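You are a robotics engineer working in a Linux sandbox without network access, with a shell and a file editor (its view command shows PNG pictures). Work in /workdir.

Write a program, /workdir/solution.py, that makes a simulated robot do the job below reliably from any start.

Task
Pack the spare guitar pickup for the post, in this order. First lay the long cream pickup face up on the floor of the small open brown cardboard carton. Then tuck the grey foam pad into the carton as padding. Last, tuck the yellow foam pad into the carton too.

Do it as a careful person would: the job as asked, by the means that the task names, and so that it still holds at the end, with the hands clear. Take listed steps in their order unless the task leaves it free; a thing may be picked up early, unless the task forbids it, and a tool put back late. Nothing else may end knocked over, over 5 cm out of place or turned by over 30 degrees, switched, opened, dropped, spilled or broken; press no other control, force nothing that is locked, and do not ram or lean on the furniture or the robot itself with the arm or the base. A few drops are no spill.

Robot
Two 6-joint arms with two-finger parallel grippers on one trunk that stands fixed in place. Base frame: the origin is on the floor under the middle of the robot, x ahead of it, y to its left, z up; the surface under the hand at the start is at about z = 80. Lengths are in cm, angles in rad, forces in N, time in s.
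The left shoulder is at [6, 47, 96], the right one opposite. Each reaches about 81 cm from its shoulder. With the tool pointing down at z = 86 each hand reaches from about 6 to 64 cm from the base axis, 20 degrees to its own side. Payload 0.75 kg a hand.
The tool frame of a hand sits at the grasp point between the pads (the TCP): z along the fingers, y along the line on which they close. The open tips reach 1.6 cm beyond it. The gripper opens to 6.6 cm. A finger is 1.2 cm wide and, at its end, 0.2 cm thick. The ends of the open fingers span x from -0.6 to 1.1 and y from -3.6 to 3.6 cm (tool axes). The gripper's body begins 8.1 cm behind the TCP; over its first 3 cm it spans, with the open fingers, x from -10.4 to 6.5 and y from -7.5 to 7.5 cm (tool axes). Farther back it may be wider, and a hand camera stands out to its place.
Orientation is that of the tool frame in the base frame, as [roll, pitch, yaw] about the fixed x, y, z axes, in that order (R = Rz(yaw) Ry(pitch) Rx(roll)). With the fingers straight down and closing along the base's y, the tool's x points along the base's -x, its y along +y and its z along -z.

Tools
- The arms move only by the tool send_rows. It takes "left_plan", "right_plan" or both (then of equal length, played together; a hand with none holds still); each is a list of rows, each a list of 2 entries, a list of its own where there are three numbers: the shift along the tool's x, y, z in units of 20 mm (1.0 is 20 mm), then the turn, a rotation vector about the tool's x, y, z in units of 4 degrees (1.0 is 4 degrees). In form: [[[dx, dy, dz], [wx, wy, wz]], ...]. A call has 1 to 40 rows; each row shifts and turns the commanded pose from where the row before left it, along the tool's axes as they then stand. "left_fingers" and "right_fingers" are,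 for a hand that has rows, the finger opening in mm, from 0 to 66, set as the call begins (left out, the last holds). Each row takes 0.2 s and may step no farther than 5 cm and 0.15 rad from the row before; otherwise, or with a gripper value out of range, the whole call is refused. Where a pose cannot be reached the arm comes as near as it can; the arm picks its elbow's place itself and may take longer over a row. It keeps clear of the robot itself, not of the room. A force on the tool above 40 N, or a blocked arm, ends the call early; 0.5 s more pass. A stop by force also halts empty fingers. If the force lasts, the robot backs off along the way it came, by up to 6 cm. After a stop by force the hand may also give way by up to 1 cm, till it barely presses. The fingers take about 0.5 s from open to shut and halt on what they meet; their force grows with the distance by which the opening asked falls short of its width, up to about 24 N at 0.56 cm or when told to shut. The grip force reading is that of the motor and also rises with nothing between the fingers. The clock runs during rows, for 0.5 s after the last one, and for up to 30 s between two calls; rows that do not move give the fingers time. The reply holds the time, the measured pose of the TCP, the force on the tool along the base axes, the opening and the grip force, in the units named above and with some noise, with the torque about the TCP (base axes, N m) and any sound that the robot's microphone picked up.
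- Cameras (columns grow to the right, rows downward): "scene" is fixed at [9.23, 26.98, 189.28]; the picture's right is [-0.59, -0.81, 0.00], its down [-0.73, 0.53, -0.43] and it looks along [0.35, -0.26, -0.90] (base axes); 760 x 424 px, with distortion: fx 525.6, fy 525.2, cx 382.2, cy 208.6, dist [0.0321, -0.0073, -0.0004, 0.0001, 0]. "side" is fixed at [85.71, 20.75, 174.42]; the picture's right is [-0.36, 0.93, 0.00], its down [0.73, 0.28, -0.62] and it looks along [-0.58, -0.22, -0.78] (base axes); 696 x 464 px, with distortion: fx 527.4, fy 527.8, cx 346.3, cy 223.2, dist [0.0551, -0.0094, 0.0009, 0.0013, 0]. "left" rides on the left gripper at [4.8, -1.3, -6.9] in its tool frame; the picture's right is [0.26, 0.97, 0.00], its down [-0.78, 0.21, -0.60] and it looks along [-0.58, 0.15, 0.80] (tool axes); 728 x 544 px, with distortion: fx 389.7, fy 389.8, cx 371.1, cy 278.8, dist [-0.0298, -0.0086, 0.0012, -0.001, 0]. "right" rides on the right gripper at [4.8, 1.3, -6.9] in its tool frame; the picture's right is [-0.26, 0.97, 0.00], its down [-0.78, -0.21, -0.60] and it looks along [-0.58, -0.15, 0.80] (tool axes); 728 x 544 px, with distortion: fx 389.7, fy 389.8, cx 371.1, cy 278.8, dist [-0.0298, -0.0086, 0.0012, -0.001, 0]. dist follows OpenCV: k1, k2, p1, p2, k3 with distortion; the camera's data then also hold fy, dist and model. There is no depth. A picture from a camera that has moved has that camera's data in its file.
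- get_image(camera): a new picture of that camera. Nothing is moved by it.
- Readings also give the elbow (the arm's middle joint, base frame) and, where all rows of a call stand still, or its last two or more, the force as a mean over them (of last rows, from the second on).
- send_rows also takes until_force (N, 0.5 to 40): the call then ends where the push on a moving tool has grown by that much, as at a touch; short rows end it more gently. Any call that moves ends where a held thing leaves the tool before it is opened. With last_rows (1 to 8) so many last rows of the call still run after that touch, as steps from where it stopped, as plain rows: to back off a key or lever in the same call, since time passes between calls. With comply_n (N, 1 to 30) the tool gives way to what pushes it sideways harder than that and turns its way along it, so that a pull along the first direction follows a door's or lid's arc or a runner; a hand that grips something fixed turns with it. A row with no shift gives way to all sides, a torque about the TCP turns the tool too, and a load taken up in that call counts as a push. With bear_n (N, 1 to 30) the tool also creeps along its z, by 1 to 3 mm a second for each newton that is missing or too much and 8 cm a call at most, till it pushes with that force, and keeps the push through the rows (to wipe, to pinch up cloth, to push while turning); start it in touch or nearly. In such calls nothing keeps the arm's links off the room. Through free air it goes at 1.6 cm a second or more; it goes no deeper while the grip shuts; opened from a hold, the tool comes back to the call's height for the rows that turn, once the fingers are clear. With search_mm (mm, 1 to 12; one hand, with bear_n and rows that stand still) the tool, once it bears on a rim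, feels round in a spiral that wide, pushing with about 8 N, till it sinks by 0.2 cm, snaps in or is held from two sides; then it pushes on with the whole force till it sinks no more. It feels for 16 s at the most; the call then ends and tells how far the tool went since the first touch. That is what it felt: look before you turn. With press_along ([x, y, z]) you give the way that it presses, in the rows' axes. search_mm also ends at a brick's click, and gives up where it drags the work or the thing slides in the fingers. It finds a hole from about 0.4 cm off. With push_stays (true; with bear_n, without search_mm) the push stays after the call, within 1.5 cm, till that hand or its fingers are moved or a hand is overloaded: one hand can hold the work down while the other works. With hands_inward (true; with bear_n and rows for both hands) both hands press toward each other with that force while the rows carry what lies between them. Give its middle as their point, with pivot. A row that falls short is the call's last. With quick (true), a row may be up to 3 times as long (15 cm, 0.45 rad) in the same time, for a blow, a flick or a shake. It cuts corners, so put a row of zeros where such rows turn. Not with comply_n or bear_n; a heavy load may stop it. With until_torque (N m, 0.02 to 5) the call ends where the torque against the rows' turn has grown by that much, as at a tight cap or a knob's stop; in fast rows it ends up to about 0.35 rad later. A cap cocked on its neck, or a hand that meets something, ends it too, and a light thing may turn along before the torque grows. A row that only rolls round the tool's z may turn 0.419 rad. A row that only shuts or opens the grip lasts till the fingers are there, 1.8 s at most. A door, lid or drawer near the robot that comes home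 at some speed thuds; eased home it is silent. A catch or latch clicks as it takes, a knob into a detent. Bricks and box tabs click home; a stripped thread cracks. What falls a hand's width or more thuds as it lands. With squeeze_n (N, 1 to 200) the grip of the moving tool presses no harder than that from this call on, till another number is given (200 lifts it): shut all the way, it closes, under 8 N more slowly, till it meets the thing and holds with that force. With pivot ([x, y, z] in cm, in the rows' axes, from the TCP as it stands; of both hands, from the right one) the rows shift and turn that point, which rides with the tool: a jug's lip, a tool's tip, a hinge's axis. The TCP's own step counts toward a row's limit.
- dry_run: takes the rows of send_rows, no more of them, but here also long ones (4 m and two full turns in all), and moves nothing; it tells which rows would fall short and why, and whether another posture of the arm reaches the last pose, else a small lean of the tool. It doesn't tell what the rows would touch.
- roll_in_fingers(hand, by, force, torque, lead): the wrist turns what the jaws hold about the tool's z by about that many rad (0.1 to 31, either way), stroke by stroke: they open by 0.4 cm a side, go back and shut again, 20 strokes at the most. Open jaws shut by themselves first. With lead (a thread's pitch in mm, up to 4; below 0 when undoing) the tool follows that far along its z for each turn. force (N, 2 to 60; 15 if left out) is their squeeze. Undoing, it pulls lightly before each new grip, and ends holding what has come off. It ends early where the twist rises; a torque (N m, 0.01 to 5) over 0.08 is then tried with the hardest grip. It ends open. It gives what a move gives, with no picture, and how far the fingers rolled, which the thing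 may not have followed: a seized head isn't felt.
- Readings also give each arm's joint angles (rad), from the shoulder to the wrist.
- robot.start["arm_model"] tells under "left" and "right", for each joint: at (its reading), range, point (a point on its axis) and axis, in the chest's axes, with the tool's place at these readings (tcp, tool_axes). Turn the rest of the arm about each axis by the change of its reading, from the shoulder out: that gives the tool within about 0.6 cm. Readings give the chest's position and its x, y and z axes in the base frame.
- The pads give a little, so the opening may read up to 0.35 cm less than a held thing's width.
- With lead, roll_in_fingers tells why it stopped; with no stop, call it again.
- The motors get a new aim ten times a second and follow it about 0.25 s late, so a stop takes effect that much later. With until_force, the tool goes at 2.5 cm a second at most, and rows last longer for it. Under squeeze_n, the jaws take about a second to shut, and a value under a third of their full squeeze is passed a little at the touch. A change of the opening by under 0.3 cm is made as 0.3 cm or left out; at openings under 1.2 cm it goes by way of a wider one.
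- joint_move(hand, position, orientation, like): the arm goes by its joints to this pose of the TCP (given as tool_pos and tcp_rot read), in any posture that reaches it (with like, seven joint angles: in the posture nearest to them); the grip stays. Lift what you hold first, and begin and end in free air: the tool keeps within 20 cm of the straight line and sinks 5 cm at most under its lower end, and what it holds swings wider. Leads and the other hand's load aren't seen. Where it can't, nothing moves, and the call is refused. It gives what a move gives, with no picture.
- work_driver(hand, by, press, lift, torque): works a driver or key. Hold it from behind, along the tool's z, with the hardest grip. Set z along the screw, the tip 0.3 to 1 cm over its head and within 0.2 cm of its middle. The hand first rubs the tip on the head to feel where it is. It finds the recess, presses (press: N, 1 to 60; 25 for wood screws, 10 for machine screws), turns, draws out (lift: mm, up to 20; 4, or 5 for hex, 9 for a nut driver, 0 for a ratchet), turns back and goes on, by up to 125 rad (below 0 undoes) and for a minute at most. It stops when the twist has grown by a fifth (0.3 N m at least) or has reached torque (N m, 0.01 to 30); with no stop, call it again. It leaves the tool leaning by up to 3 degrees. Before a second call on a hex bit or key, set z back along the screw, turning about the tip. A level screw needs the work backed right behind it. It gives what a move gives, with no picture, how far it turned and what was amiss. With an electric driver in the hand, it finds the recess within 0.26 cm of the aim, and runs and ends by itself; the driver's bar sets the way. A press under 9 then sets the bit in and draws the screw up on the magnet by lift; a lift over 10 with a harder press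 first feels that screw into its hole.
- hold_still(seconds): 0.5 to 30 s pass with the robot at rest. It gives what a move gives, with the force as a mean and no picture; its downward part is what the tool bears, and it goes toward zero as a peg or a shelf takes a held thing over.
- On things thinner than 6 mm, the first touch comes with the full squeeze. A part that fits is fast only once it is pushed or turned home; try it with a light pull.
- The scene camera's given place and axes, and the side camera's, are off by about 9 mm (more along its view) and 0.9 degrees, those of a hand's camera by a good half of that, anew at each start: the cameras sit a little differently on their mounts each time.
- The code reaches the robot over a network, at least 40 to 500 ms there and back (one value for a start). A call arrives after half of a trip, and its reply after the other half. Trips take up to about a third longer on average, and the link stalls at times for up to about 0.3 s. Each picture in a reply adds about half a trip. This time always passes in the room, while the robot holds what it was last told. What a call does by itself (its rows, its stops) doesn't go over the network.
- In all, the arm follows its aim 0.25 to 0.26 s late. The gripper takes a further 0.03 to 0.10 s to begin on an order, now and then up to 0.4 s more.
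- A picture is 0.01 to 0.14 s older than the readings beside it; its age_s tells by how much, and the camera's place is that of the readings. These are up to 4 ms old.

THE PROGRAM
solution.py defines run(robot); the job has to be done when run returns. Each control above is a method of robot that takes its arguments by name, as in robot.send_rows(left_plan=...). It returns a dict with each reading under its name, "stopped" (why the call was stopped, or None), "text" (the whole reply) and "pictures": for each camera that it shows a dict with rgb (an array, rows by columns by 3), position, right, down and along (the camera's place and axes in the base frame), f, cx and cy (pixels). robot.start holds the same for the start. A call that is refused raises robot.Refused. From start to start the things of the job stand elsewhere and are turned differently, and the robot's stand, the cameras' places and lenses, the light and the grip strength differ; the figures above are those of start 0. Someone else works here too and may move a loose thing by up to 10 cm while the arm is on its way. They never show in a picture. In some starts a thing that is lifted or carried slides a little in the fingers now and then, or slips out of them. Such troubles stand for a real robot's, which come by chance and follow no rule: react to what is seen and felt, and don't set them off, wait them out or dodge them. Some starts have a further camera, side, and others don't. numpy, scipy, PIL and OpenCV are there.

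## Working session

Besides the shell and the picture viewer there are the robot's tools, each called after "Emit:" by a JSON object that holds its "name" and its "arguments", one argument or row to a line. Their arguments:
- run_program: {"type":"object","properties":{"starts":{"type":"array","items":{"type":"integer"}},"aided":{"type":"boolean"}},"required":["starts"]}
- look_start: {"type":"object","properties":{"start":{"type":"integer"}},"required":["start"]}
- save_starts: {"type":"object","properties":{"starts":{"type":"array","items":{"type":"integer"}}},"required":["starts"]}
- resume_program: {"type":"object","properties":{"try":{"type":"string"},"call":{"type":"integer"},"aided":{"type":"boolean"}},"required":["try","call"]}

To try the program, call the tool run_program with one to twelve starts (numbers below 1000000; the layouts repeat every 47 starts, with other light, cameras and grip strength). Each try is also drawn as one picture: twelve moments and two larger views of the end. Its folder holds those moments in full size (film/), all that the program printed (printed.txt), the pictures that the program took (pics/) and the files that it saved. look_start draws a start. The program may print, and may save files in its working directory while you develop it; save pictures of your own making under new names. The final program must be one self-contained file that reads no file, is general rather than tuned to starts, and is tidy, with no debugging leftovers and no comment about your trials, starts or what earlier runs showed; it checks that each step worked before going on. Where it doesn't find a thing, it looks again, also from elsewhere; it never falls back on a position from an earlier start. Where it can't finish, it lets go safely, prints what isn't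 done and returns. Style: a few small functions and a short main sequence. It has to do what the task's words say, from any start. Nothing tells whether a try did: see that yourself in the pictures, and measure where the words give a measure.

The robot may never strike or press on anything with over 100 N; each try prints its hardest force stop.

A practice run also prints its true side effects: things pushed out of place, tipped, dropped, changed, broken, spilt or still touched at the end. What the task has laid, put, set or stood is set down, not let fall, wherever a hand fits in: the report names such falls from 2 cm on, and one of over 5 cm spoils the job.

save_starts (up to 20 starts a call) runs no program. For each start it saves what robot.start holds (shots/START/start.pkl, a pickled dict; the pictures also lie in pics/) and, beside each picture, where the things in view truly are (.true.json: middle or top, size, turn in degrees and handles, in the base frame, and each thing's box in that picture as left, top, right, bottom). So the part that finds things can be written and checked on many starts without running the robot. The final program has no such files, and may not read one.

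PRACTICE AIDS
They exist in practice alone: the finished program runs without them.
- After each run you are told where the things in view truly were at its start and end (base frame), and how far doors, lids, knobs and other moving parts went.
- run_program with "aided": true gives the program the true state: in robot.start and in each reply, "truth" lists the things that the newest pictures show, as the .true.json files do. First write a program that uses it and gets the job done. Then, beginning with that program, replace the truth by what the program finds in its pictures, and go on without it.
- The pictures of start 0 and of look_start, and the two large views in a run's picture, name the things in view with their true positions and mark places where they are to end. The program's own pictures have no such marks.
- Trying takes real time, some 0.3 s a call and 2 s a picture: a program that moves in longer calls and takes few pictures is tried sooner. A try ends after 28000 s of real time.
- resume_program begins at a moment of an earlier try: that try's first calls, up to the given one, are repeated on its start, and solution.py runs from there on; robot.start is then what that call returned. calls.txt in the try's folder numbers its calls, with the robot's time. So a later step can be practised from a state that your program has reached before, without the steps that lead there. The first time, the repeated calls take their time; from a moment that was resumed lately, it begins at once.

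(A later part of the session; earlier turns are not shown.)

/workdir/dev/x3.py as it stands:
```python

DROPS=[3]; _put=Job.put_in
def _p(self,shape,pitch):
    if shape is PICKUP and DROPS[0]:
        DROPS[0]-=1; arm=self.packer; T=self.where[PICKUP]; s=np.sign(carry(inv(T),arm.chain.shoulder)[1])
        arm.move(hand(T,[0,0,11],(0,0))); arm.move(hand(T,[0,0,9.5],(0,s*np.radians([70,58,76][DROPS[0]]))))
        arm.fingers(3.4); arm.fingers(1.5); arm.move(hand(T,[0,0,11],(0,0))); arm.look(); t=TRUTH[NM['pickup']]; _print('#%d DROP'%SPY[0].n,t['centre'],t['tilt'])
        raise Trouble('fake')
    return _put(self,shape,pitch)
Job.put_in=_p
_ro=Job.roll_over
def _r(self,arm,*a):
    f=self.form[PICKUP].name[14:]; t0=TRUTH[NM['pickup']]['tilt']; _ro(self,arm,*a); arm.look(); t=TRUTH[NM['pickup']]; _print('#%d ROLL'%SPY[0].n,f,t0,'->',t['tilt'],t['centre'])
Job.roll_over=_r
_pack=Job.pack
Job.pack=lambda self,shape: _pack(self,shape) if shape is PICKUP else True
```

```bash
cd /workdir/dev; ls; cat mk.sh; wc -l vis.py find.py kin.py arm.py job.py dbg.py x3.py; cat vis.py
```

```text
arm.py
col.py
dbg.py
e1.py
e2.py
e3.py
ed.py
find.py
fing.py
geo.py
holds.py
job.py
kin.py
lay.py
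lib0.py
mk.sh
mont.py
old
p1.py
p2.py
p3.py
pics.py
res.py
rp.py
summ.py
t1.py
t10.py
t11.py
t2.py
t3.py
t4.py
t5.py
t6.py
t7.py
t8.py
t9.py
vis.py
x1.py
x2.py
x3.py
xlib.py
cd /workdir/dev; cat vis.py find.py kin.py arm.py job.py $1 > ../solution.py; python3 -c "import sys; sys.path.insert(0,'..'); import solution"; wc -l ../solution.py
  237 vis.py
   86 find.py
   38 kin.py
  165 arm.py
  424 job.py
   85 dbg.py
   16 x3.py
 1051 total
from collections import namedtuple
from functools import cached_property

import cv2
import numpy as np
from scipy.ndimage import map_coordinates
from scipy.optimize import least_squares
from scipy.spatial.transform import Rotation

BENCH = 80.0
UP = np.array([0.0, 0.0, 1.0])

# colour: ranges of log brightness, red/green and blue/green against the bench; fade: how fast likeness ends beyond them.
# mix, gamma: RGB weights and curve under which the edges stand out; solid: the sides do so too, not only the top.
Shape = namedtuple("Shape", "name length width height radius foot colour mix gamma solid glare fade",
                   defaults=[1.0, False, 0.0, (0.2, 0.07, 0.08)])
CARTON = Shape("carton", 11.2, 7.2, 3.6, 1.0, 0.0, ((-0.7, 0.9), (0.13, 0.4), (-0.45, -0.17)), (1.5, 0, -1.5), solid=True)
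PICKUP = Shape("pickup", 7.05, 1.84, 1.45, 0.91, 0.2, ((0.45, 2), (-0.06, 0.06), (-0.14, 0.04)), (0, 0, 1))
GREY = Shape("grey pad", 5.97, 3.97, 2.8, 0.2, 0.1, ((0.38, 1), (-0.07, 0.0), (0.01, 0.1)), (0, 0, 1))
YELLOW = Shape("yellow pad", 4.04, 5.04, 2.8, 0.2, 0.1, ((0.3, 2), (-0.08, 0.08), (-0.6, -0.12)), (-1, 2.5, -1), 0.1, True, 0.7)
ON_SIDE = PICKUP._replace(name="pickup on its side", width=1.25, height=1.8, radius=0.1, foot=0.6)
FACE_DOWN = Shape("pickup on its face", 8.4, 2.1, 1.55, 1.04, 1.3, ((-0.9, 0.3), (-0.06, -0.01), (0.03, 0.09)), (-7, 0, 7), 0.1,
                  fade=(0.2, 0.03, 0.03))

# ends, sides: the shares of these edges that were met where they are in view; seen: the share in view.
Fit = namedtuple("Fit", "shape pose ends sides seen")


class Trouble(Exception):
    """A step did not come off as planned."""


# ---------------------------------------------------------------- geometry

def pose(at=(0, 0, 0), axes=None):
    T = np.eye(4)
    T[:3, 3] = at
    if axes is not None:
        T[:3, :3] = axes
    return T


def turn(vector):
    return Rotation.from_rotvec(vector).as_matrix()


def turn_of(R):
    return Rotation.from_matrix(R[:3, :3]).as_rotvec()


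def flat(at, yaw):
    return pose(at, turn(UP * yaw))


def yaw_of(T):
    return np.arctan2(T[1, 0], T[0, 0])


def tilt_of(T):
    return np.arccos(np.clip(T[2, 2], -1, 1))


def carry(T, points):
    return np.asarray(points, float) @ T[:3, :3].T + T[:3, 3]


def inv(T):
    return np.linalg.inv(T)


def length(v):
    return float(np.linalg.norm(v))


def apart(A, B):
    return length(A[:2, 3] - B[:2, 3])


def wrapped(angle, period=2 * np.pi):
    return (angle + period / 2) % period - period / 2


def aligned(T, like):
    """A symmetric thing's pose, laid level and with its ends named as in another pose."""
    return flat(T[:3, 3], yaw_of(like) + wrapped(yaw_of(T) - yaw_of(like), np.pi))


def nudged(T, x):
    """T shifted and turned, both in its own axes."""
    return T @ pose(x[:3], turn(x[3:]))


def outline(shape, count=120):
    """Evenly spaced points on the foot of a shape and their outward normals."""
    a = np.linspace(0, 2 * np.pi, 64, endpoint=False) + np.pi / 64
    normal = np.c_[np.cos(a), np.sin(a)]
    ring = np.sign(normal) * (np.array([shape.length, shape.width]) / 2 - shape.radius) + shape.radius * normal
    ring = np.vstack([ring, ring[:1]])
    run = np.r_[0, np.cumsum(np.linalg.norm(np.diff(ring, axis=0), axis=1))]
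    s = (np.arange(count) + 0.5) * run[-1] / count
    side = np.diff(ring, axis=0)[np.searchsorted(run, s) - 1]
    side /= np.linalg.norm(side, axis=1)[:, None]
    zero = np.zeros(count)
    return np.c_[np.interp(s, run, ring[:, 0]), np.interp(s, run, ring[:, 1]), zero], np.c_[side[:, 1], -side[:, 0], zero]


# ---------------------------------------------------------------- pictures

class View:
    """A picture, its camera's pose and the pixels that hide what lies behind them."""

    def __init__(self, picture, place=None):
        self.lens = picture
        self.place = place
        if place is None:
            axes = np.array([picture["right"], picture["down"], picture["along"]]).T
            self.place = pose(picture["position"], Rotation.from_matrix(axes).as_matrix())
        self.rgb = cv2.GaussianBlur(picture["rgb"].astype(np.float32), (0, 0), 0.8)
        self.hidden = np.zeros(self.rgb.shape[:2], np.uint8)

    def project(self, points, place=None):
        place = self.place if place is None else place
        q = (points - place[:3, 3]) @ place[:3, :3]
        depth = np.maximum(q[..., 2], 0.3)
        x, y = q[..., 0] / depth, q[..., 1] / depth
        k1, k2, p1, p2, k3 = self.lens.get("dist", [0] * 5)
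        r = np.minimum(x * x + y * y, 2.0)
        gain = 1 + r * (k1 + r * (k2 + r * k3))
        u = x * gain + 2 * p1 * x * y + p2 * (r + 2 * x * x)
        v = y * gain + 2 * p2 * x * y + p1 * (r + 2 * y * y)
        f = self.lens["f"]
        return np.stack([f * u + self.lens["cx"], self.lens.get("fy", f) * v + self.lens["cy"]], -1)

    def shows(self, pixels):
        return sample(self.hidden, pixels, order=0, mode="constant", cval=1) == 0

    def hide(self, points, margin):
        hull = cv2.convexHull(self.project(points).clip(-9000, 9000).astype(np.int32))
        cv2.fillConvexPoly(self.hidden, hull, 1)
        cv2.polylines(self.hidden, [hull], True, 1, 2 * margin)

    @cached_property
    def bench(self):
        pixels = self.rgb[::6, ::6][self.hidden[::6, ::6] == 0] + 1
        plain = pixels[(pixels.max(1) < 1.3 * pixels.min(1)) & (abs(pixels[:, 1] - 120) < 60)]
        return np.median(plain, 0) if len(plain) > 50 else np.full(3, 115.0)

    def contrast(self, shape):
        burnt = ((self.rgb.min(2, keepdims=True) - 235) / 15).clip(0, 1)
        light = self.rgb * (1 + shape.glare * burnt) / self.bench + 0.05
        return (light ** shape.gamma / shape.gamma @ shape.mix).astype(np.float32)


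def sample(image, pixels, order=1, mode="nearest", cval=0):
    return map_coordinates(image, [pixels[..., 1], pixels[..., 0]], order=order, mode=mode, cval=cval)


def find_edges(view, image, pixels, ahead, outside, reach):
    """Along each normal, the nearby place where the image falls most steeply outward."""
    normal = (ahead - pixels)[:, ::-1] * [1, -1]
    normal *= np.sign(((outside - pixels) * normal).sum(1))[:, None]
    normal /= np.linalg.norm(normal, axis=1)[:, None] + 1e-12
    steps = np.arange(-reach - 1.5, reach + 1.6, 0.5)
    line = pixels[:, None] + normal[:, None] * steps[:, None]
    values, seen = sample(image, line), view.shows(line)
    fall = (values[:, :-6] - values[:, 6:]) * (seen[:, :-6] & seen[:, 6:])
    best = (fall * (1 - 0.5 * (steps[3:-3] / reach) ** 2)).argmax(1)
    seen = view.shows(pixels + 2 * normal) & view.shows(pixels - 2 * normal)
    return pixels + normal * steps[3:-3][best][:, None], normal, seen, fall[np.arange(len(best)), best]


def fit_shape(view, shape, guess, reaches, lean, lift, shift):
    """Moves a shape from a guess onto its edges in the picture; lean, lift and shift are how far off the guess may be."""
    image, x = view.contrast(shape), np.zeros(6)
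    spread = np.array([shift, shift, lift, lean, lean, 0.5])
    ring, normal = outline(shape)
    for reach in reaches:
        T = nudged(guess, x)
        facing = ((carry(inv(T), view.place[:3, 3]) - ring) * normal).sum(1) > 0
        levels = [ring + UP * shape.height, ring + UP * np.where(facing, shape.foot, shape.height)[:, None]]
        points, other = levels[::-1] if shape.solid else levels
        pixels = [view.project(carry(T, points + 0.01 * d)) for d in (0, np.cross(UP, normal), normal)]
        edges, across, seen, fall = find_edges(view, image, *pixels, reach)

        def off(T, points):
            return ((view.project(carry(T, points)) - edges) * across).sum(1)

        def misses(x):
            miss = off(nudged(guess, x), points)[seen & (fall > 0.1)] / max(1.7, reach / 3.5)
            return np.r_[np.sign(miss) * np.sqrt(np.log1p(miss ** 2)) * min(1, 7 / reach), x / spread]

        if reach < 10:
            points = np.where((abs(off(T, other)) < abs(off(T, points)))[:, None], other, points)
        x = least_squares(misses, x, max_nfev=15).x
    met = seen & (fall > 0.1) & (abs(off(nudged(guess, x), points)) < 2.2)
    ends = abs(normal[:, 0]) > 0.7
    return Fit(shape, nudged(guess, x), *[met[part].sum() / max(seen[part].sum(), 5) for part in (ends, ~ends)], seen.mean())


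# ---------------------------------------------------------------- fingers

# Corners of the +y finger of a shut gripper, in tool axes: outer ridge, tip and far inner edge.
FINGER_EDGES = np.array([[[1.467, 1.463, -1.4], [0.835, 0.229, 1.6]],
                         [[0.835, 0.05, 1.6], [-0.154, 0.05, 1.6]],
                         [[-0.154, 0.044, 1.6], [-1.747, 0.472, -3.0]]])
FINGER_BODY = np.array([[0.835, 0.0, 1.6], [0.835, 0.23, 1.6], [-0.154, 0.0, 1.6], [-0.154, 0.23, 1.6],
                        [2.2, 0.6, -4.8], [2.2, 2.9, -4.8], [-2.4, 0.6, -4.8], [-2.4, 2.9, -4.8]])


def finger(points, opening, sign):
    return (points + [0, opening / 2, 0]) * [1, sign, 1]


def fit_mount(view, opening):
    """The hand camera's true place in the tool frame, from the outline of the open fingers."""
    t = np.linspace(0.1, 0.9, 12)[:, None, None]
    a, b = FINGER_EDGES[:, 0], FINGER_EDGES[:, 1]
    along, inner = (a + (b - a) * t).reshape(-1, 3), np.array([0.2, 0.5, -0.5])
    points = np.vstack([finger(along, opening, s) for s in (1, -1)])
    ahead = np.vstack([finger((a + (b - a) * (t + 0.001)).reshape(-1, 3), opening, s) for s in (1, -1)])
    outside = np.vstack([finger(along + 0.01 * (along - inner), opening, s) for s in (1, -1)])
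    image = -np.log(view.rgb.max(2).clip(25, 110))
    normal = find_edges(view, image, *[view.project(p) for p in (points, ahead, outside)], 4)[1]
    shifts = np.stack(np.meshgrid(*[np.arange(-2, 2.01, 0.125)] * 3), -1).reshape(-1, 3)
    pixels, soft = view.project(points - shifts[:, None]), cv2.GaussianBlur(image, (0, 0), 3)
    score = (sample(soft, pixels - 7 * normal) - sample(soft, pixels + 7 * normal)).clip(-0.5, 0.5).mean(1)
    guess, x = pose(shifts[score.argmax()]) @ view.place, np.zeros(6)
    for reach in (16, 10, 6, 4):
        pixels = [view.project(p, nudged(guess, x)) for p in (points, ahead, outside)]
        edges, across, seen, fall = find_edges(view, image, *pixels, reach)

        def misses(x):
            miss = ((view.project(points, nudged(guess, x)) - edges) * across).sum(1)
            return np.r_[miss[seen & (fall > 0.12)], x[3:] / 0.01]

        x = least_squares(misses, x, loss="soft_l1").x
    return nudged(guess, x), (abs(misses(x)[:-3]) < 1).sum() / len(points)
```

```bash
cd /workdir/dev; cat find.py kin.py arm.py
```

```text
# ---------------------------------------------------------------- finding

CELL = 0.25
PLAIN = ((-0.3, 0.35), (-0.06, 0.06), (-0.08, 0.08))
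MAP = np.stack(np.meshgrid(np.arange(16, 70, CELL), np.arange(-62, 62, CELL), indexing="ij"), -1)


def likeness(view, colour, fade=CARTON.fade):
    """How well each pixel suits a colour; a channel that is burnt out may stand for any brighter value."""
    burnt = np.moveaxis(view.rgb > 240, -1, 0) * (colour[0][0] > -0.3)
    least = r, g, b = np.moveaxis(np.log((view.rgb + 1) / view.bench), -1, 0)
    R, G, B = least + burnt
    like = 1 - 0.25 * burnt.all(0)
    for (low, high), under, over, blur in zip(colour, (G, R - g, B - g), (g, r - G, b - G), fade):
        like = like * (1 - np.maximum(low - under, over - high) / blur).clip(0, 1)
    return (like * (view.hidden == 0)).astype(np.float32)


def from_above(view, image, height):
    pixels = view.project(np.dstack([MAP, np.full(MAP.shape[:2], BENCH + height)]))
    return cv2.remap(image, pixels.clip(-9, 9000).astype(np.float32), None, cv2.INTER_LINEAR)


def overlay(plan, shape, yaw, inner, outer):
    """At every place of the map, the mean over a band that follows a shape's outline."""
    steps = np.arange(-34, 35) * CELL
    local = abs(np.stack(np.meshgrid(steps, steps, indexing="ij"), -1) @ turn(UP * yaw)[:2, :2])
    local -= np.array([shape.length, shape.width]) / 2 - shape.radius
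    out = np.linalg.norm(local.clip(0), axis=-1) + local.max(-1).clip(None, 0) - shape.radius
    band = ((out > inner) & (out < outer)).astype(np.float32)
    return cv2.filter2D(plan, -1, band / band.sum(), borderType=cv2.BORDER_CONSTANT)


def candidates(view, shape, foot=0.0):
    """The likeliest places of a shape in a picture, as (score, pose)."""
    like = likeness(view, shape.colour, shape.fade)
    top = from_above(view, like, foot + shape.height)
    body, rim = (np.minimum(top, from_above(view, like, 0)), -0.7) if shape is CARTON else (top, -9)
    yaws = np.arange(0, np.pi, np.pi / 24)
    scores = np.array([overlay(top, shape, a, rim, 0) - 1.5 * overlay(body, shape, a, 0.4, 1.5) for a in yaws])
    best, found = scores.max(0) - 0.04 * (abs(MAP[..., 0] - 40) - 15).clip(0), []
    for _ in range(3):
        i, j = np.unravel_index(best.argmax(), best.shape)
        found.append((best[i, j], flat([*MAP[i, j], BENCH + foot], yaws[scores[:, i, j].argmax()])))
        best[np.linalg.norm(MAP - MAP[i, j], axis=-1) < 0.7 * max(shape.length, shape.width)] = -1
    return found


def coloured(view, shape, T):
    """The share of a shape's top that shows its colour."""
    ring = outline(shape, 40)[0]
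    rings = [ring * share for share in ((0.96,) if shape is CARTON else (0.5, 0.8))]
    pixels = view.project(carry(T, np.vstack(rings) + UP * shape.height))
    seen = view.shows(pixels)
    return sample(likeness(view, shape.colour, shape.fade), pixels[seen]).sum() / max(seen.sum(), 5)


def recognise(view, shapes, guess, need=0.65, tint=0.3, radius=20, lean=0.06, lift=0.6, shift=3.0):
    """The best fit of one of the shapes near a guess or, failing that, elsewhere in the picture; None if there is none."""
    def guesses():
        for shape in shapes:
            yield shape, guess, (12, 7, 4)
            yield shape, guess, (40, 28, 20, 12, 7, 4)
            for score, T in candidates(view, shape, guess[2, 3] - BENCH):
                if score > 0.3 and apart(T, guess) < radius:
                    for yaw in (0, np.pi / 2) if shape.length < 1.52 * shape.width else (0,):
                        yield shape, aligned(T @ flat([0, 0, 0], yaw), guess), (28, 20, 12, 7, 4)

    best = None
    for shape, T, reaches in guesses():
        fit = fit_shape(view, shape, T, reaches, lean, lift, shift)
        likely = fit.seen > 0.3 and tilt_of(fit.pose) < 0.08 + 3.5 * lean and fit.pose[2, 3] > T[2, 3] - 3 * lift
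        if likely and min(fit.ends, fit.sides) > need and coloured(view, shape, fit.pose) >= tint:
            best, need = fit, min(fit.ends, fit.sides)
            if need > 0.85:
                break
    return best


def base_side(view, T):
    """The side, along its y, on which the dark base plate juts from the ends of a pickup that lies on its side."""
    darkest = cv2.erode(view.rgb.max(2), np.ones((7, 7)))
    ears = np.array([[x, 0.7, 1.15] for x in (-4.0, -3.8, 3.9, 4.1)])
    return min((1, -1), key=lambda side: sample(darkest, view.project(carry(T, ears * [1, side, 1]))).mean())


# ---------------------------------------------------------------- arms

DOWN = np.diag([-1.0, 1.0, -1.0])
JOINTS = [0, 1, 3, 4, 5, 6]


class Chain:
    """Forward and inverse kinematics of one arm."""

    def __init__(self, start, side):
        model = start["arm_model"][side]
        chest = pose(start["chest position"], np.array(start["chest axes"]).T)
        self.at, self.range, points, axes = (np.array(model[k])[JOINTS] for k in ("at", "range", "point", "axis"))
        self.points, self.axes = carry(chest, points), axes @ chest[:3, :3].T
        self.axes /= np.linalg.norm(self.axes, axis=1)[:, None]
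        self.tool = chest @ pose(model["tcp"], Rotation.from_matrix(np.array(model["tool_axes"]).T).as_matrix())
        self.shoulder = self.points[1]

    def forward(self, q):
        T, points, axes = np.eye(4), [], []
        for point, axis, R in zip(self.points, self.axes, turn(self.axes * (q - self.at)[:, None])):
            points.append(carry(T, point))
            axes.append(T[:3, :3] @ axis)
            T = T @ pose(point - R @ point, R)
        T = T @ self.tool
        return T, np.c_[np.cross(axes, T[:3, 3] - points), axes].T

    def inverse(self, goal, q):
        for _ in range(40):
            T, J = self.forward(q)
            miss = np.r_[goal[:3, 3] - T[:3, 3], turn_of(goal[:3, :3] @ T[:3, :3].T)]
            if length(miss * [1, 1, 1, 20, 20, 20]) < 0.002:
                break
            step = np.linalg.solve(J.T @ J + 1e-3 * np.eye(6), J.T @ miss)
            q = q + step / max(1.0, abs(step).max() / 0.3)
        return q


TIP = np.array([0.34, 0.0, 1.6])
WIDE = 6.6
REACH = 58.5
NEVER = 1000.0


def hand(frame, tips, lean):
    """Tool pose with the fingertips at a point of a frame, leaning toward the camera's side and the frame's y."""
    return frame @ pose(tips, turn([-lean[1], 0, 0]) @ turn([0, -lean[0], 0]) @ DOWN) @ pose(-TIP)


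def backward(lean):
    """The way back along the fingers, per unit of height."""
    axis = hand(np.eye(4), [0, 0, 0], lean)[:3, 2]
    return axis / axis[2]


def vantage(lean, aside=0.0, distance=9.0):
    """Where the fingertips stand, from a thing on the bench, for the hand's camera to see all of it."""
    tips = 2 * UP + hand(np.eye(4), [0, 0, 0], lean)[:3, :3] @ [2.5, aside, -distance]
    return tips + backward(lean) * max(8.5 - tips[2], 0)


LEANS = np.radians([(pitch, roll) for pitch in range(0, 41, 2) for roll in range(-40, 41, 2)])
WRISTS = np.array([carry(hand(np.eye(4), [0, 0, 0], lean), [0, 0, -20]) for lean in LEANS])


class Arm:
    """One arm, steered by its readings and by what its camera shows."""

    def __init__(self, robot, side):
        self.robot, self.side = robot, side
        self.chain = Chain(robot.start, side)
        self.droop = np.zeros(3)
        self.lag = np.array([[-3, -20, -5, -3, -3, -3], [3, 3, 5, 3, 3, 3]]) / 1000
        self.held = self.in_hand = self.taken = None
        self.parked = self.calibrated = self.levelled = False
        self.read(robot.start)
        self.command = self.reading
        self.mount = inv(self.reading) @ View(robot.start["pictures"][side]).place

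    def read(self, reply):
        axes = Rotation.from_euler("xyz", reply[self.side + "_tcp_rot"]).as_matrix()
        self.reading = pose(reply[self.side + "_tool_pos"], axes)
        self.joints = self.chain.inverse(self.reading, np.array(reply[self.side + "_joint angles"])[JOINTS])
        self.opening = reply[self.side + "_opening"]
        self.gripping = self.opening > 1 and reply[self.side + "_gripper_force"] > 0.55

    def bearing(self, T):
        d = T[:3, 3] - self.chain.shoulder
        return np.arctan2(d[1], d[0])

    def bend(self, T):
        """The turn from the orientation read to the true one, which swings round with the waist."""
        return turn(turn(UP * self.bearing(T)) @ self.droop)

    @property
    def at(self):
        return pose(self.reading[:3, 3], self.bend(self.reading) @ self.reading[:3, :3])

    def lean(self, frame, tips, wanted=(0, 0)):
        """The lean nearest to a wanted one with which the fingertips reach a point, and what it costs."""
        far = np.linalg.norm(carry(frame, WRISTS + tips) - self.chain.shoulder, axis=1) > REACH
        twist = abs(wrapped(yaw_of(frame) - self.bearing(frame)))
        costs = (((LEANS - wanted) / [0.2, 0.12]) ** 2).sum(1) + 0.1 * twist ** 2 + NEVER * (far | (twist > 2.7))
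        return costs.min(), LEANS[costs.argmin()]

    def best_grip(self, T, pitch):
        """Cost, frame and lean for taking a thing from the better of its two ends."""
        frames = [T, T @ flat([0, 0, 0], np.pi)]
        options = [(*self.lean(frame, [0, 0, 3], (pitch, 0)), frame) for frame in frames]
        return min(options, key=lambda option: option[0])

    def split(self, T):
        """An orientation as a lean and a yaw, the yaw within the wrist's range about the arm's bearing."""
        axis = np.cross(-UP, T[:3, 2])
        lean = axis * np.arccos(np.clip(-T[2, 2], -1, 1)) / max(length(axis), 1e-9)
        return np.r_[lean, wrapped(yaw_of(turn(-lean) @ T[:3, :3] @ DOWN) - self.bearing(T)) + self.bearing(T)]

    def between(self, A, B, share):
        x = self.split(A) * (1 - share) + self.split(B) * share
        return pose(A[:3, 3] * (1 - share) + B[:3, 3] * share, turn(x[:3]) @ turn(UP * x[3]) @ DOWN)

    def send(self, command, speed, opening=None, rest=1):
        """Runs the commanded pose along a line."""
        sweep = length(self.split(command) - self.split(self.command))
        count = int(max(length(command[:3, 3] - self.command[:3, 3]) / (0.2 * speed), sweep / 0.11)) + 1
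        path = [self.between(self.command, command, k / count) for k in range(count + 1)] + [command] * rest
        fingers = {} if opening is None else {self.side + "_fingers": float(np.clip(10 * opening, 0, 66))}
        self.parked = False
        for first in range(0, len(path) - 1, 40):
            part = path[first:first + 41]
            steps = [inv(a) @ b for a, b in zip(part, part[1:])]
            rows = [[(s[:3, 3] / 2).tolist(), (np.degrees(turn_of(s)) / 4).tolist()] for s in steps]
            try:
                reply = self.robot.send_rows(**{self.side + "_plan": rows}, **fingers)
            except self.robot.Refused as refusal:
                raise Trouble(f"the {self.side} arm's move was refused: {refusal}") from refusal
            self.read(reply)
            self.command = self.reading if reply["stopped"] else part[-1]
            if reply["stopped"]:
                raise Trouble(f"the {self.side} arm stopped: {reply['stopped']}")

    def move(self, goal, opening=None, touching=False):
        """Goes to a pose, leading each joint by the lag that friction gave it in that direction before."""
        goal = pose(goal[:3, 3], self.bend(goal).T @ goal[:3, :3])
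        near = length(goal[:3, 3] - self.reading[:3, 3]) < 9 and length(self.split(goal) - self.split(self.reading)) < 0.4
        before = self.joints
        for share in () if near else (0.3, 0.6, 0.9):
            before = self.chain.inverse(self.between(self.reading, goal, share), before)
        target = self.chain.inverse(goal, before)
        way, moving = (target > before).astype(int), abs(target - before) > 0.001
        strain = self.chain.inverse(self.command, self.joints) - self.joints
        aim = target + np.where(moving, self.lag[way, range(6)], strain)
        q0 = self.joints
        self.send(self.chain.forward(aim)[0], 3 if touching else 6 if near else 15, opening)
        MOVES.append((self.side, q0, before, target, aim, self.joints, near, touching, self.held is not None, self.reading[:3, 3], self.chain.forward(self.joints)[1]))
        if near and not touching:
            self.lag[way[moving], np.flatnonzero(moving)] = (aim - self.joints)[moving].clip(-0.06, 0.06)

    def go(self, frame, tips, lean, within=np.inf, **options):
        """Brings the fingertips to a point of a frame, leaning further where the reach asks for it."""
        cost, lean = self.lean(frame, tips, lean)
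        if cost >= NEVER:
            raise Trouble(f"the {self.side} arm cannot reach far enough")
        self.move(hand(frame, tips, lean), **options)
        for _ in range(2):
            if length(carry(self.at, TIP) - carry(frame, tips)) > within:
                self.move(hand(frame, tips + 1.5 * backward(lean), lean))
                self.move(hand(frame, tips, lean), **options)

    def rise(self, height, **options):
        """Lifts the fingertips straight up to a height over the bench."""
        self.move(pose(UP * max(BENCH + height - carry(self.at, TIP)[2], 0)) @ self.at, **options)

    def fingers(self, opening):
        self.send(self.command, 1.0, opening, rest=2)

    def park(self):
        if not self.parked:
            sign = np.sign(self.chain.shoulder[1])
            if carry(self.at, TIP)[2] < BENCH + 7:
                self.rise(8)
            self.go(flat(self.chain.shoulder * [1, 1, 0] + [18, 3 * sign, BENCH], -0.45 * sign), [0, 0, 20], (0, 0), opening=WIDE)
            self.parked = True

    def look(self):
        picture = self.robot.get_image(camera=self.side)["pictures"][self.side]
        if not self.calibrated and self.opening > WIDE - 0.2:
            mount, found = fit_mount(View(picture, self.mount), self.opening)
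            if found > 0.7:
                self.mount, self.calibrated = mount, True
        view = View(picture, self.at @ self.mount)
        for sign in (1, -1):
            view.hide(carry(self.at, finger(FINGER_BODY, self.opening, sign)), 4)
        return view

    def level(self, view, T):
        """Corrects the hand's lean, and the view, by a thing that lies flat; returns that thing's pose as then seen."""
        in_hand = inv(self.at) @ T
        self.droop = self.droop + 0.8 * turn(-UP * self.bearing(self.reading)) @ np.cross(T[:3, 2], UP)
        view.place, self.levelled = self.at @ self.mount, True
        return self.at @ in_hand
```

```bash
cd /workdir/dev; cat job.py
```

```text
# ---------------------------------------------------------------- the job

FLOOR, RIM, INSIDE = 0.4, 3.6, 6.6
FLARE = 0.39

# tips: their height over the thing's foot; open, shut: openings round it and on it; roll: lean toward the pickup's side;
# entry, slot: where it passes the rim and where it ends, along the carton and across toward the pickup's side.
Way = namedtuple("Way", "tips open shut roll entry slot", defaults=[0.0, None, None])
WAYS = {PICKUP: Way(0.5, 3.4, 1.5, 0.0, (-0.5, 0.2), (-1.1, 2.25)),
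        GREY: Way(1.7, 5.5, 3.0, 0.0, (-1.7, -0.5), (-2.3, -0.9)),
        YELLOW: Way(1.8, 6.6, 3.6, 0.25, (3.0, -0.5), (3.2, -1.0)),
        ON_SIDE: Way(1.2, 3.4, 1.2),
        FACE_DOWN: Way(0.6, 3.7, 1.5)}
ORDER = (PICKUP, GREY, YELLOW)
TUCKS = ((2.7, -0.5), (2.3, -0.3), (2.0, -0.4), (2.9, -0.5), (2.4, 0.1))


class Job:
    """The two arms, where things were last seen, and the steps of the packing."""

    def __init__(self, robot):
        self.robot = robot
        self.arms = [Arm(robot, side) for side in ("left", "right")]
        self.packer, self.side = self.arms[0], 1
        self.where, self.last, self.form = {}, {}, {shape: shape for shape in (CARTON, *ORDER)}
        self.mistaken, self.handled, self.packed = [], set(), set()

    # ------------------------------------------------------------ looking

    def overview(self):
        """Pictures of the fixed cameras with both arms out of the way."""
        for arm in self.arms:
            arm.park()
        cameras = [name for name in ("scene", "side") if name in self.robot.start["pictures"]]
        return [View(self.robot.get_image(camera=name)["pictures"][name]) for name in cameras]

    def lookouts(self):
        """Pictures of the bench, set by set, from ever new places."""
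        yield self.overview() + [arm.look() for arm in self.arms]
        for y in (22, 42, 6):
            views = []
            for arm in self.arms:
                arm.go(flat([36, y * np.sign(arm.chain.shoulder[1]), BENCH], 0), [0, 0, 20], (0, 0))
                views.append(arm.look())
                arm.park()
            yield views

    def forms(self, shape):
        """The ways in which a thing may lie."""
        return (PICKUP, ON_SIDE, FACE_DOWN) if shape is PICKUP and shape in self.handled else (shape,)

    def credit(self, shape, T):
        """What speaks for a place (the thing was near it) and against it (it was ruled out, or is taken)."""
        near = shape in self.last and apart(T, self.last[shape]) < 14
        ruled_out = sum(other is shape and apart(T, place) < 4 for other, place in self.mistaken)
        taken = any(apart(T, place) < 4 for other, place in self.last.items() if other is not shape and other in self.where)
        return 0.3 * (near - ruled_out - taken)

    def search(self, shapes):
        """Finds roughly where things lie."""
        for views in self.lookouts():
            for shape in shapes:
                found = [(score + self.credit(shape, T), T) for view in views for form in self.forms(shape)[::2]
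                         for score, T in candidates(view, form) if score > 0.3]
                score, T = max(found, key=lambda one: one[0], default=(0, None))
                if score > 0.5:
                    self.where[shape] = aligned(T, self.last.get(shape, T))
            shapes = [shape for shape in shapes if shape not in self.where]
            if not shapes:
                return
        raise Trouble(f"the {shapes[0].name} is nowhere to be seen")

    def approach(self, arm, shape, tips, lean, slack, **options):
        """Takes the fingertips to a point by a thing, again and again until a look finds the thing unmoved."""
        wide = tips[2] > 8
        for _ in range(5):
            frame = self.where[shape]
            if tips[2] < 6 and length(carry(frame, tips) - carry(arm.at, TIP)) > 5:
                arm.rise(7)
            arm.go(frame, tips, lean, **options)
            view = self.look(arm)
            loose = wide and not (shape is CARTON and (arm.held or GREY in self.handled and arm.levelled))
            bounds = dict(need=0.55 if shape is CARTON else 0.65, **({} if loose else {"lean": 0.015, "tint": 0}))
            fit = recognise(view, self.forms(shape) if wide else [self.form[shape]], frame, **bounds)
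            if fit is None:
                if wide and not arm.held:
                    self.mistaken.append((shape, self.where.pop(shape)))
                raise Trouble(f"the {shape.name} is not where it was")
            clear = shape is CARTON and loose and fit.seen > 0.7 and min(fit.ends, fit.sides) > 0.85
            T = self.where[shape] = self.last[shape] = aligned(arm.level(view, fit.pose) if clear else fit.pose, frame)
            self.form[shape] = fit.shape
            if apart(frame, T) < slack and abs(yaw_of(inv(frame) @ T)) < 0.2:
                return view
        raise Trouble(f"the {shape.name} does not lie still")

    def look(self, arm):
        """A picture from a hand, with what it holds checked and blanked out."""
        view, shape = arm.look(), arm.held
        if shape:
            if not arm.gripping:
                raise Trouble(f"the {shape.name} is not in the fingers")
            note_hold(arm, view)
            fit = fit_shape(view, shape, arm.at @ arm.in_hand, (30, 20, 12, 7, 4), lean=0.15, lift=1.0, shift=1.0)
            if self.form[shape] is PICKUP and min(fit.ends, fit.sides) > 0.8:
                arm.in_hand[:3, 3] = (inv(arm.at) @ fit.pose)[:3, 3] * [1, 0, 1]
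            ring = outline(shape._replace(length=shape.length + (1.4 if shape is PICKUP else 0.4)), 24)[0]
            view.hide(carry(arm.at @ arm.in_hand, np.vstack([ring, ring + UP * shape.height])), 6)
        return view

    # ------------------------------------------------------------ planning

    def use(self, arm):
        for other in self.arms:
            if other is not arm:
                other.park()

    def slot(self, place, height):
        return np.array([place[0], self.side * place[1], height])

    def plan(self):
        """Chooses the packing arm and, while the carton is empty, which way round it is filled."""
        options = []
        for arm in self.arms:
            for yaw in (0,) if self.packed else (0, np.pi):
                frame = self.where[CARTON] @ flat([0, 0, 0], yaw)
                cost = np.mean([arm.lean(frame, [u, 0, 7])[0] for u in (-2, 3)])
                cost += 0.02 * sum(min(arm.best_grip(self.where[s], 0)[0], 10) for s in ORDER if s in self.where)
                options.append((cost if arm is self.packer and not yaw else 1.1 * cost + 0.1, arm, frame))
        _, self.packer, self.where[CARTON] = min(options, key=lambda option: option[0])
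        if not self.packed:
            self.side = 1 if carry(inv(self.where[CARTON]), self.packer.chain.shoulder)[1] > 0 else -1

    def lean_for(self, shape, pitch=0.0, roll=0.0):
        return self.packer.lean(self.where[CARTON], self.slot(WAYS[shape].entry, 7), (pitch, self.side * roll))[1]

    def survey(self, shape):
        """Looks into the carton with the packing arm's empty hand."""
        if CARTON not in self.where:
            self.search([CARTON])
        for _ in range(3):
            self.plan()
            arm, frame = self.packer, self.where[CARTON]
            self.use(arm)
            lean = self.lean_for(shape)
            view = self.approach(arm, CARTON, vantage(lean), lean, 1.2, opening=WIDE)
            self.plan()
            if self.packer is arm and abs(yaw_of(inv(frame) @ self.where[CARTON])) < 1.5:
                return view
        raise Trouble("no arm gets a good look at the carton")

    def room(self):
        """For every place on the map, how much bare bench there is around it."""
        bare = np.zeros(MAP.shape[:2])
        for view in self.overview():
            _, T = candidates(view, CARTON)[0]
            if apart(T, self.where[CARTON]) < 5:
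                view.place[:2, 3] += self.where[CARTON][:2, 3] - T[:2, 3]
            plain = cv2.medianBlur(from_above(view, likeness(view, PLAIN), 0), 5) > 0.5
            bare += np.where(plain, 1, -2) * (from_above(view, np.ones(view.hidden.shape), 0) > 0.5)
        return cv2.distanceTransform((bare > 0).astype(np.uint8), cv2.DIST_L2, 5) * CELL

    def spot(self, arm, lean, pitch, room):
        """A bare place where one arm can set a thing down and the packing arm takes it easily."""
        options = []
        for place, free in zip(MAP[::6, ::6].reshape(-1, 2), room[::6, ::6].ravel()):
            if free > 3.5 and 25 < place[0] < 50 and apart(flat([*place, 0], 0), pose(arm.chain.shoulder)) < 64:
                for turned in (-0.6, 0, 0.6, np.pi - 0.6, np.pi, np.pi + 0.6):
                    T = flat([*place, BENCH], self.packer.bearing(pose([*place, 0])) + turned)
                    cost = 4 * arm.lean(T, [0, 0, 3], lean)[0] + self.packer.best_grip(T, pitch)[0]
                    options.append((cost + 0.6 * max(7 - free, 0) ** 2 + 0.01 * apart(T, arm.at), T))
        if not options:
            raise Trouble("there is no bare place on the bench")
        return min(options, key=lambda option: option[0])[1]

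    # ------------------------------------------------------------ handling

    def line_up(self, arm, shape, pitch):
        """Brings the open fingers to just over a thing that has been seen from near; returns the last view and the lean."""
        way = WAYS[self.form[shape]]
        _, lean, self.where[shape] = arm.best_grip(self.where[shape], pitch)
        self.approach(arm, shape, UP * way.tips + backward(lean) * (7 - way.tips), lean, 0.9)
        return self.approach(arm, shape, UP * way.tips + backward(lean) * (4.3 - way.tips), lean, 0.6, opening=way.open), lean

    def lift(self, arm, shape, foot, lean):
        """Shuts the fingers on a thing whose foot is at a point of the tool frame, and lifts it clear."""
        arm.held, arm.in_hand = shape, pose(foot * [1, 0, 1], hand(np.eye(4), [0, 0, 0], (lean[0], 0))[:3, :3].T)
        arm.taken = self.where[shape], lean
        self.handled.add(shape)
        arm.fingers(WAYS[self.form[shape]].shut)
        note_hold(arm, arm.look())
        arm.rise(WAYS[shape].tips + 5.5)
        self.look(arm)

    def pick_up(self, arm, shape, pitch):
        """Takes a thing that lies upright; returns the pitch of the grip."""
        tips, lean = UP * WAYS[shape].tips, self.line_up(arm, shape, pitch)[1]
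        arm.go(self.where[shape], tips, lean, within=0.45)
        fit = recognise(arm.look(), [shape], self.where[shape], need=0.4, tint=0, radius=0, lean=0.015)
        if fit is None or length(carry(inv(fit.pose) @ arm.at, TIP) - tips) > 0.85:
            raise Trouble(f"the {shape.name} is not between the fingers")
        self.lift(arm, shape, (inv(arm.at) @ fit.pose)[:3, 3], lean)
        return lean[0]

    def carrying(self, arm, point, lean):
        """Where the fingertips are when the held thing's foot is at a point."""
        return point + hand(np.eye(4), [0, 0, 0], lean)[:3, :3] @ (TIP - arm.in_hand[:3, 3])

    def set_down(self, arm, T, lean):
        """Sets the held thing on the bench and draws the fingers off it, toward the side to which they lean."""
        shape = arm.held
        for height in (5.5, 1.2, -0.1):
            arm.go(T, self.carrying(arm, UP * height, lean), lean, touching=height < 1)
        arm.held, self.where[shape] = None, T
        arm.fingers(WAYS[shape].open)
        note_pic(arm)
        if abs(lean[1]) > 0.5:
            arm.go(T, [0, 2.2 * np.sign(lean[1]), 2.0], lean, touching=True)
        arm.rise(8)

    def roll_over(self, arm, pitch, room):
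        """Gives the tipped pickup a quarter turn toward its base: takes it leaning one way, sets it down leaning the other."""
        view, lean = self.line_up(arm, PICKUP, 0)
        frame, form = self.where[PICKUP], self.form[PICKUP]
        side = base_side(view, frame) if form is ON_SIDE else -np.sign(carry(inv(frame), arm.chain.shoulder)[1])
        lean = arm.lean(frame, UP * 3, (lean[0], -0.44 * side * (apart(frame, self.where[CARTON]) > 6)))[1]
        arm.go(frame, UP * 3.2, lean)
        arm.go(frame, UP * WAYS[form].tips, lean, within=0.45)
        self.lift(arm, PICKUP, TIP + UP, lean)
        lean = (lean[0], 0.7 * side)
        self.set_down(arm, self.spot(arm, lean, pitch, room), lean)
        self.form[PICKUP] = PICKUP

    def fetch(self, shape):
        """Gets a thing into the packing hand, by way of another place on the bench if it lies badly for that hand."""
        pitch, limit = self.lean_for(shape)[0], 2.0
        for _ in range(9):
            if shape not in self.where:
                self.search([shape])
            costs = {arm: arm.best_grip(self.where[shape], pitch if arm is self.packer else 0)[0] for arm in self.arms}
            direct = costs[self.packer] < limit and self.form[shape] is shape
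            arm = self.packer if direct else min(costs, key=costs.get)
            room = None if direct else self.room()
            self.use(arm)
            _, lean, self.where[shape] = arm.best_grip(self.where[shape], pitch if direct else 0)
            self.approach(arm, shape, vantage(lean), lean, 2.0, opening=WIDE)
            if direct:
                if self.form[shape] is shape and arm.best_grip(self.where[shape], pitch)[0] < limit + 2:
                    return self.pick_up(arm, shape, pitch)
            elif self.form[shape] is not shape:
                self.roll_over(arm, pitch, room)
            else:
                lean, limit = (self.pick_up(arm, shape, 0), 0), 30.0
                self.set_down(arm, self.spot(arm, lean, pitch, room), lean)
        raise Trouble(f"the {shape.name} cannot be brought within reach")

    def hover(self, arm, place, lean):
        """Brings the held thing to just over a place in the carton; False if the carton is not under it."""
        for height, slack in ((RIM + 2.2, 1.3), (RIM + 0.9, 0.6)):
            frame = self.where[CARTON]
            arm.go(frame, self.carrying(arm, self.slot(place, height), lean), lean, within=height - RIM - 0.3)
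            fit = fit_shape(self.look(arm), CARTON, frame, (28, 20, 12, 7, 4), lean=0.02, lift=0.3, shift=0.4)
            note_fit("hover", CARTON, fit)
            if fit.sides < 0.6 or apart(fit.pose, frame) > slack:
                return False
            self.where[CARTON] = aligned(fit.pose, frame)
        return True

    def put_in(self, shape, pitch):
        """Lowers the held thing into the carton and lets go of it."""
        arm, (roll, entry, slot) = self.packer, WAYS[shape][-3:]
        lean = self.lean_for(shape, pitch, roll)
        if shape is PICKUP:
            entry = (entry[0], entry[1] - 3.2 * np.tan(self.side * lean[1]))
            slot = (slot[0], entry[1] + 0.3)
        if not self.hover(arm, entry, lean):
            self.approach(arm, CARTON, vantage(lean, 9 * np.sign(arm.mount[1, 3]), 12), lean, 1.2)
            if not self.hover(arm, entry, lean):
                raise Trouble("the carton has shifted")
        frame = self.where[CARTON]
        foot = FLOOR + (0.05 if shape is PICKUP else 0.2 + shape.width / 2 * np.sin(abs(lean[1])))
        arm.go(frame, self.carrying(arm, self.slot(entry, RIM - 0.9), lean), lean)
        arm.go(frame, self.carrying(arm, self.slot(slot, 2.25), lean), lean, touching=shape is not PICKUP)
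        arm.go(frame, self.carrying(arm, self.slot(slot, foot), lean), lean, touching=True)
        note_pic(arm)
        self.let_go(arm, frame, lean)
        del self.where[shape]
        self.packed.add(shape)

    def let_go(self, arm, frame, lean):
        """Opens the fingers step by step on the way up, keeping them clear of the carton's walls."""
        wanted, arm.held = arm.held.width + 0.9, None
        start, rolls = carry(inv(frame) @ arm.at, TIP), np.array([-1, 1]) * lean[1]
        for rise in np.arange(0, 3.1, 0.6):
            tips = start + rise * backward(lean)
            walls = INSIDE / 2 - 0.25 - np.tan(FLARE + rolls) * (RIM - tips[2] + wanted / 2 * np.sin(rolls)).clip(0)
            opening = max(min(wanted, walls.sum()), arm.opening)
            tips[1] = np.clip(tips[1], min(opening / 2 - walls[0], 0), max(walls[1] - opening / 2, 0))
            arm.go(frame, tips, lean, opening=opening, touching=True)
            note_pic(arm)
            if arm.opening > wanted - 0.3:
                break
            if arm.opening < opening - 0.15:
                arm.fingers(arm.opening - 0.35)
        arm.go(frame, tips + (6 - tips[2]) * backward(lean), lean, touching=True)

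    # ------------------------------------------------------------ in the carton

    def lying(self, view, shape):
        """A thing's fit in the carton's frame, or None if it is not in there as it should be."""
        frame = self.where[CARTON]
        guess = frame @ pose(self.slot(WAYS[shape].slot, FLOOR))
        bounds = dict(radius=3, lean=0.2, shift=0.7) if shape is YELLOW else dict(radius=8, lean=0.1)
        fit = recognise(view, [form._replace(solid=False) for form in self.forms(shape)], guess, need=0.4, lift=0.8, **bounds)
        note_lying(shape, fit, fit and inv(frame) @ fit.pose)
        if fit is None or fit.shape.name != shape.name:
            return None
        T = inv(frame) @ fit.pose
        fallen = shape is PICKUP and (tilt_of(T) > 0.35 or abs(T[2, 3] - FLOOR) > 1.3)
        return None if fallen or abs(T[0, 3]) > 4.5 or abs(T[1, 3]) > 2.8 else fit._replace(pose=T)

    def settled(self, shape, fit, slack):
        """Whether the pickup lies by its wall, or a pad level and under the rim."""
        if shape is PICKUP:
            return self.side * fit.pose[1, 3] > WAYS[shape].slot[1] - 0.3
        top = carry(fit.pose, outline(shape)[0] + UP * shape.height)[:, 2].max()
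        return top < RIM + slack and abs(fit.pose[2, 1]) < 0.12 and fit.ends > 0.75

    def spread(self, T):
        """Slides the pickup against its wall by opening the fingers between it and the wall opposite."""
        arm, frame, lean = self.packer, self.where[CARTON], self.lean_for(PICKUP)
        roll = self.side * lean[1]
        height, drop = 1.0 + abs(np.sin(roll)), 1.5 * np.sin(roll)
        behind = 0.2 + (RIM - height - drop) * max(np.tan(FLARE - roll), 0) / np.cos(lean[0])
        ahead = 0.2 + (FLOOR + PICKUP.height - height + drop) * np.tan(FLARE + roll) / np.cos(lean[0])
        low, high = behind - INSIDE / 2, WAYS[PICKUP].slot[1] - PICKUP.width / 2 - ahead
        start = (T[0, 3] + 0.7 + np.tan(lean[0]), min(self.side * T[1, 3] - PICKUP.width / 2 - ahead - 0.4, (low + high) / 2))
        arm.go(frame, self.slot(start, 4.5), lean, opening=0)
        arm.go(frame, self.slot(start, height), lean, within=0.6)
        arm.go(frame, self.slot((start[0], (low + high) / 2), height), lean, touching=True)
        arm.fingers((high - low) / np.cos(roll) + 0.15)
        note_pic(arm)
        arm.fingers(1.4)
        arm.rise(7)

    def press(self, shape, fit, count):
        """Tucks a pad down with both fingertips level, by the end of the pickup and toward its higher side."""
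        place = self.slot(TUCKS[count] if shape is YELLOW else WAYS[shape].slot, 0)
        if fit and (count or shape is GREY):
            place[1] = np.clip(place[1] + 3 * fit.pose[2, 1], -1.2, 1.2)
        arm, frame = self.packer, self.where[CARTON] @ pose(place)
        if arm.lean(frame, UP * 6.5)[1][1]:
            frame = flat(frame[:3, 3], arm.bearing(frame))
        lean = arm.lean(frame, UP * 6.5)[1]
        for height in (6.5, 4.5, 1.5):
            arm.go(frame, UP * height, lean, opening=2.4, touching=height < 2)
        note_pic(arm)
        arm.rise(7)

    # ------------------------------------------------------------ the steps

    def recover(self):
        """Sets down what a hand still holds, notes where a lost thing fell and lifts the hands."""
        for arm in self.arms:
            if arm.held and arm.gripping:
                arm.rise(8)
                self.set_down(arm, *arm.taken)
            elif arm.held:
                self.where[arm.held] = self.last[arm.held] = flat([*arm.at[:2, 3], BENCH], yaw_of(arm.at @ arm.in_hand))
                arm.held = None
            if not arm.parked:
                arm.rise(8)

    def attempt(self, step, tries):
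        """Repeats a step until it reports that it is done, tidying up after each trouble."""
        troubled = False
        for _ in range(tries):
            try:
                if troubled:
                    self.recover()
                troubled = False
                if step():
                    return True
            except Trouble as trouble:
                print("Trying again:", trouble)
                troubled = True
        return False

    def pack(self, shape):
        """Gets one thing into its place in the carton, whatever state earlier attempts left; False if it is not in."""
        nudges = []

        def step():
            view, count = self.survey(shape), len(nudges)
            fit = self.lying(view, shape) if shape in self.handled else None
            if fit is None and (shape is PICKUP or shape not in self.packed):
                return self.put_in(shape, self.fetch(shape))
            self.packed.add(shape)
            if fit and self.settled(shape, fit, 0.3 * max(count, 1)):
                return True
            if count == (2 if shape is PICKUP else len(TUCKS)):
                print(f"The {shape.name} was put in, but is not seen to have settled.")
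                return True
            nudges.append(fit)
            return self.spread(fit.pose) if shape is PICKUP else self.press(shape, fit, count)

        return self.attempt(step, 14)

    def withdraw(self):
        self.recover()
        for arm in self.arms:
            arm.park()
        return True


def run(robot):
    job = Job(robot)
    job.attempt(lambda: job.search([CARTON, *ORDER]), 1)
    for number, shape in enumerate(ORDER):
        if not job.pack(shape):
            print("Not done, still to go into the carton:", ", ".join(left.name for left in ORDER[number:]))
            break
    job.attempt(job.withdraw, 3)
```

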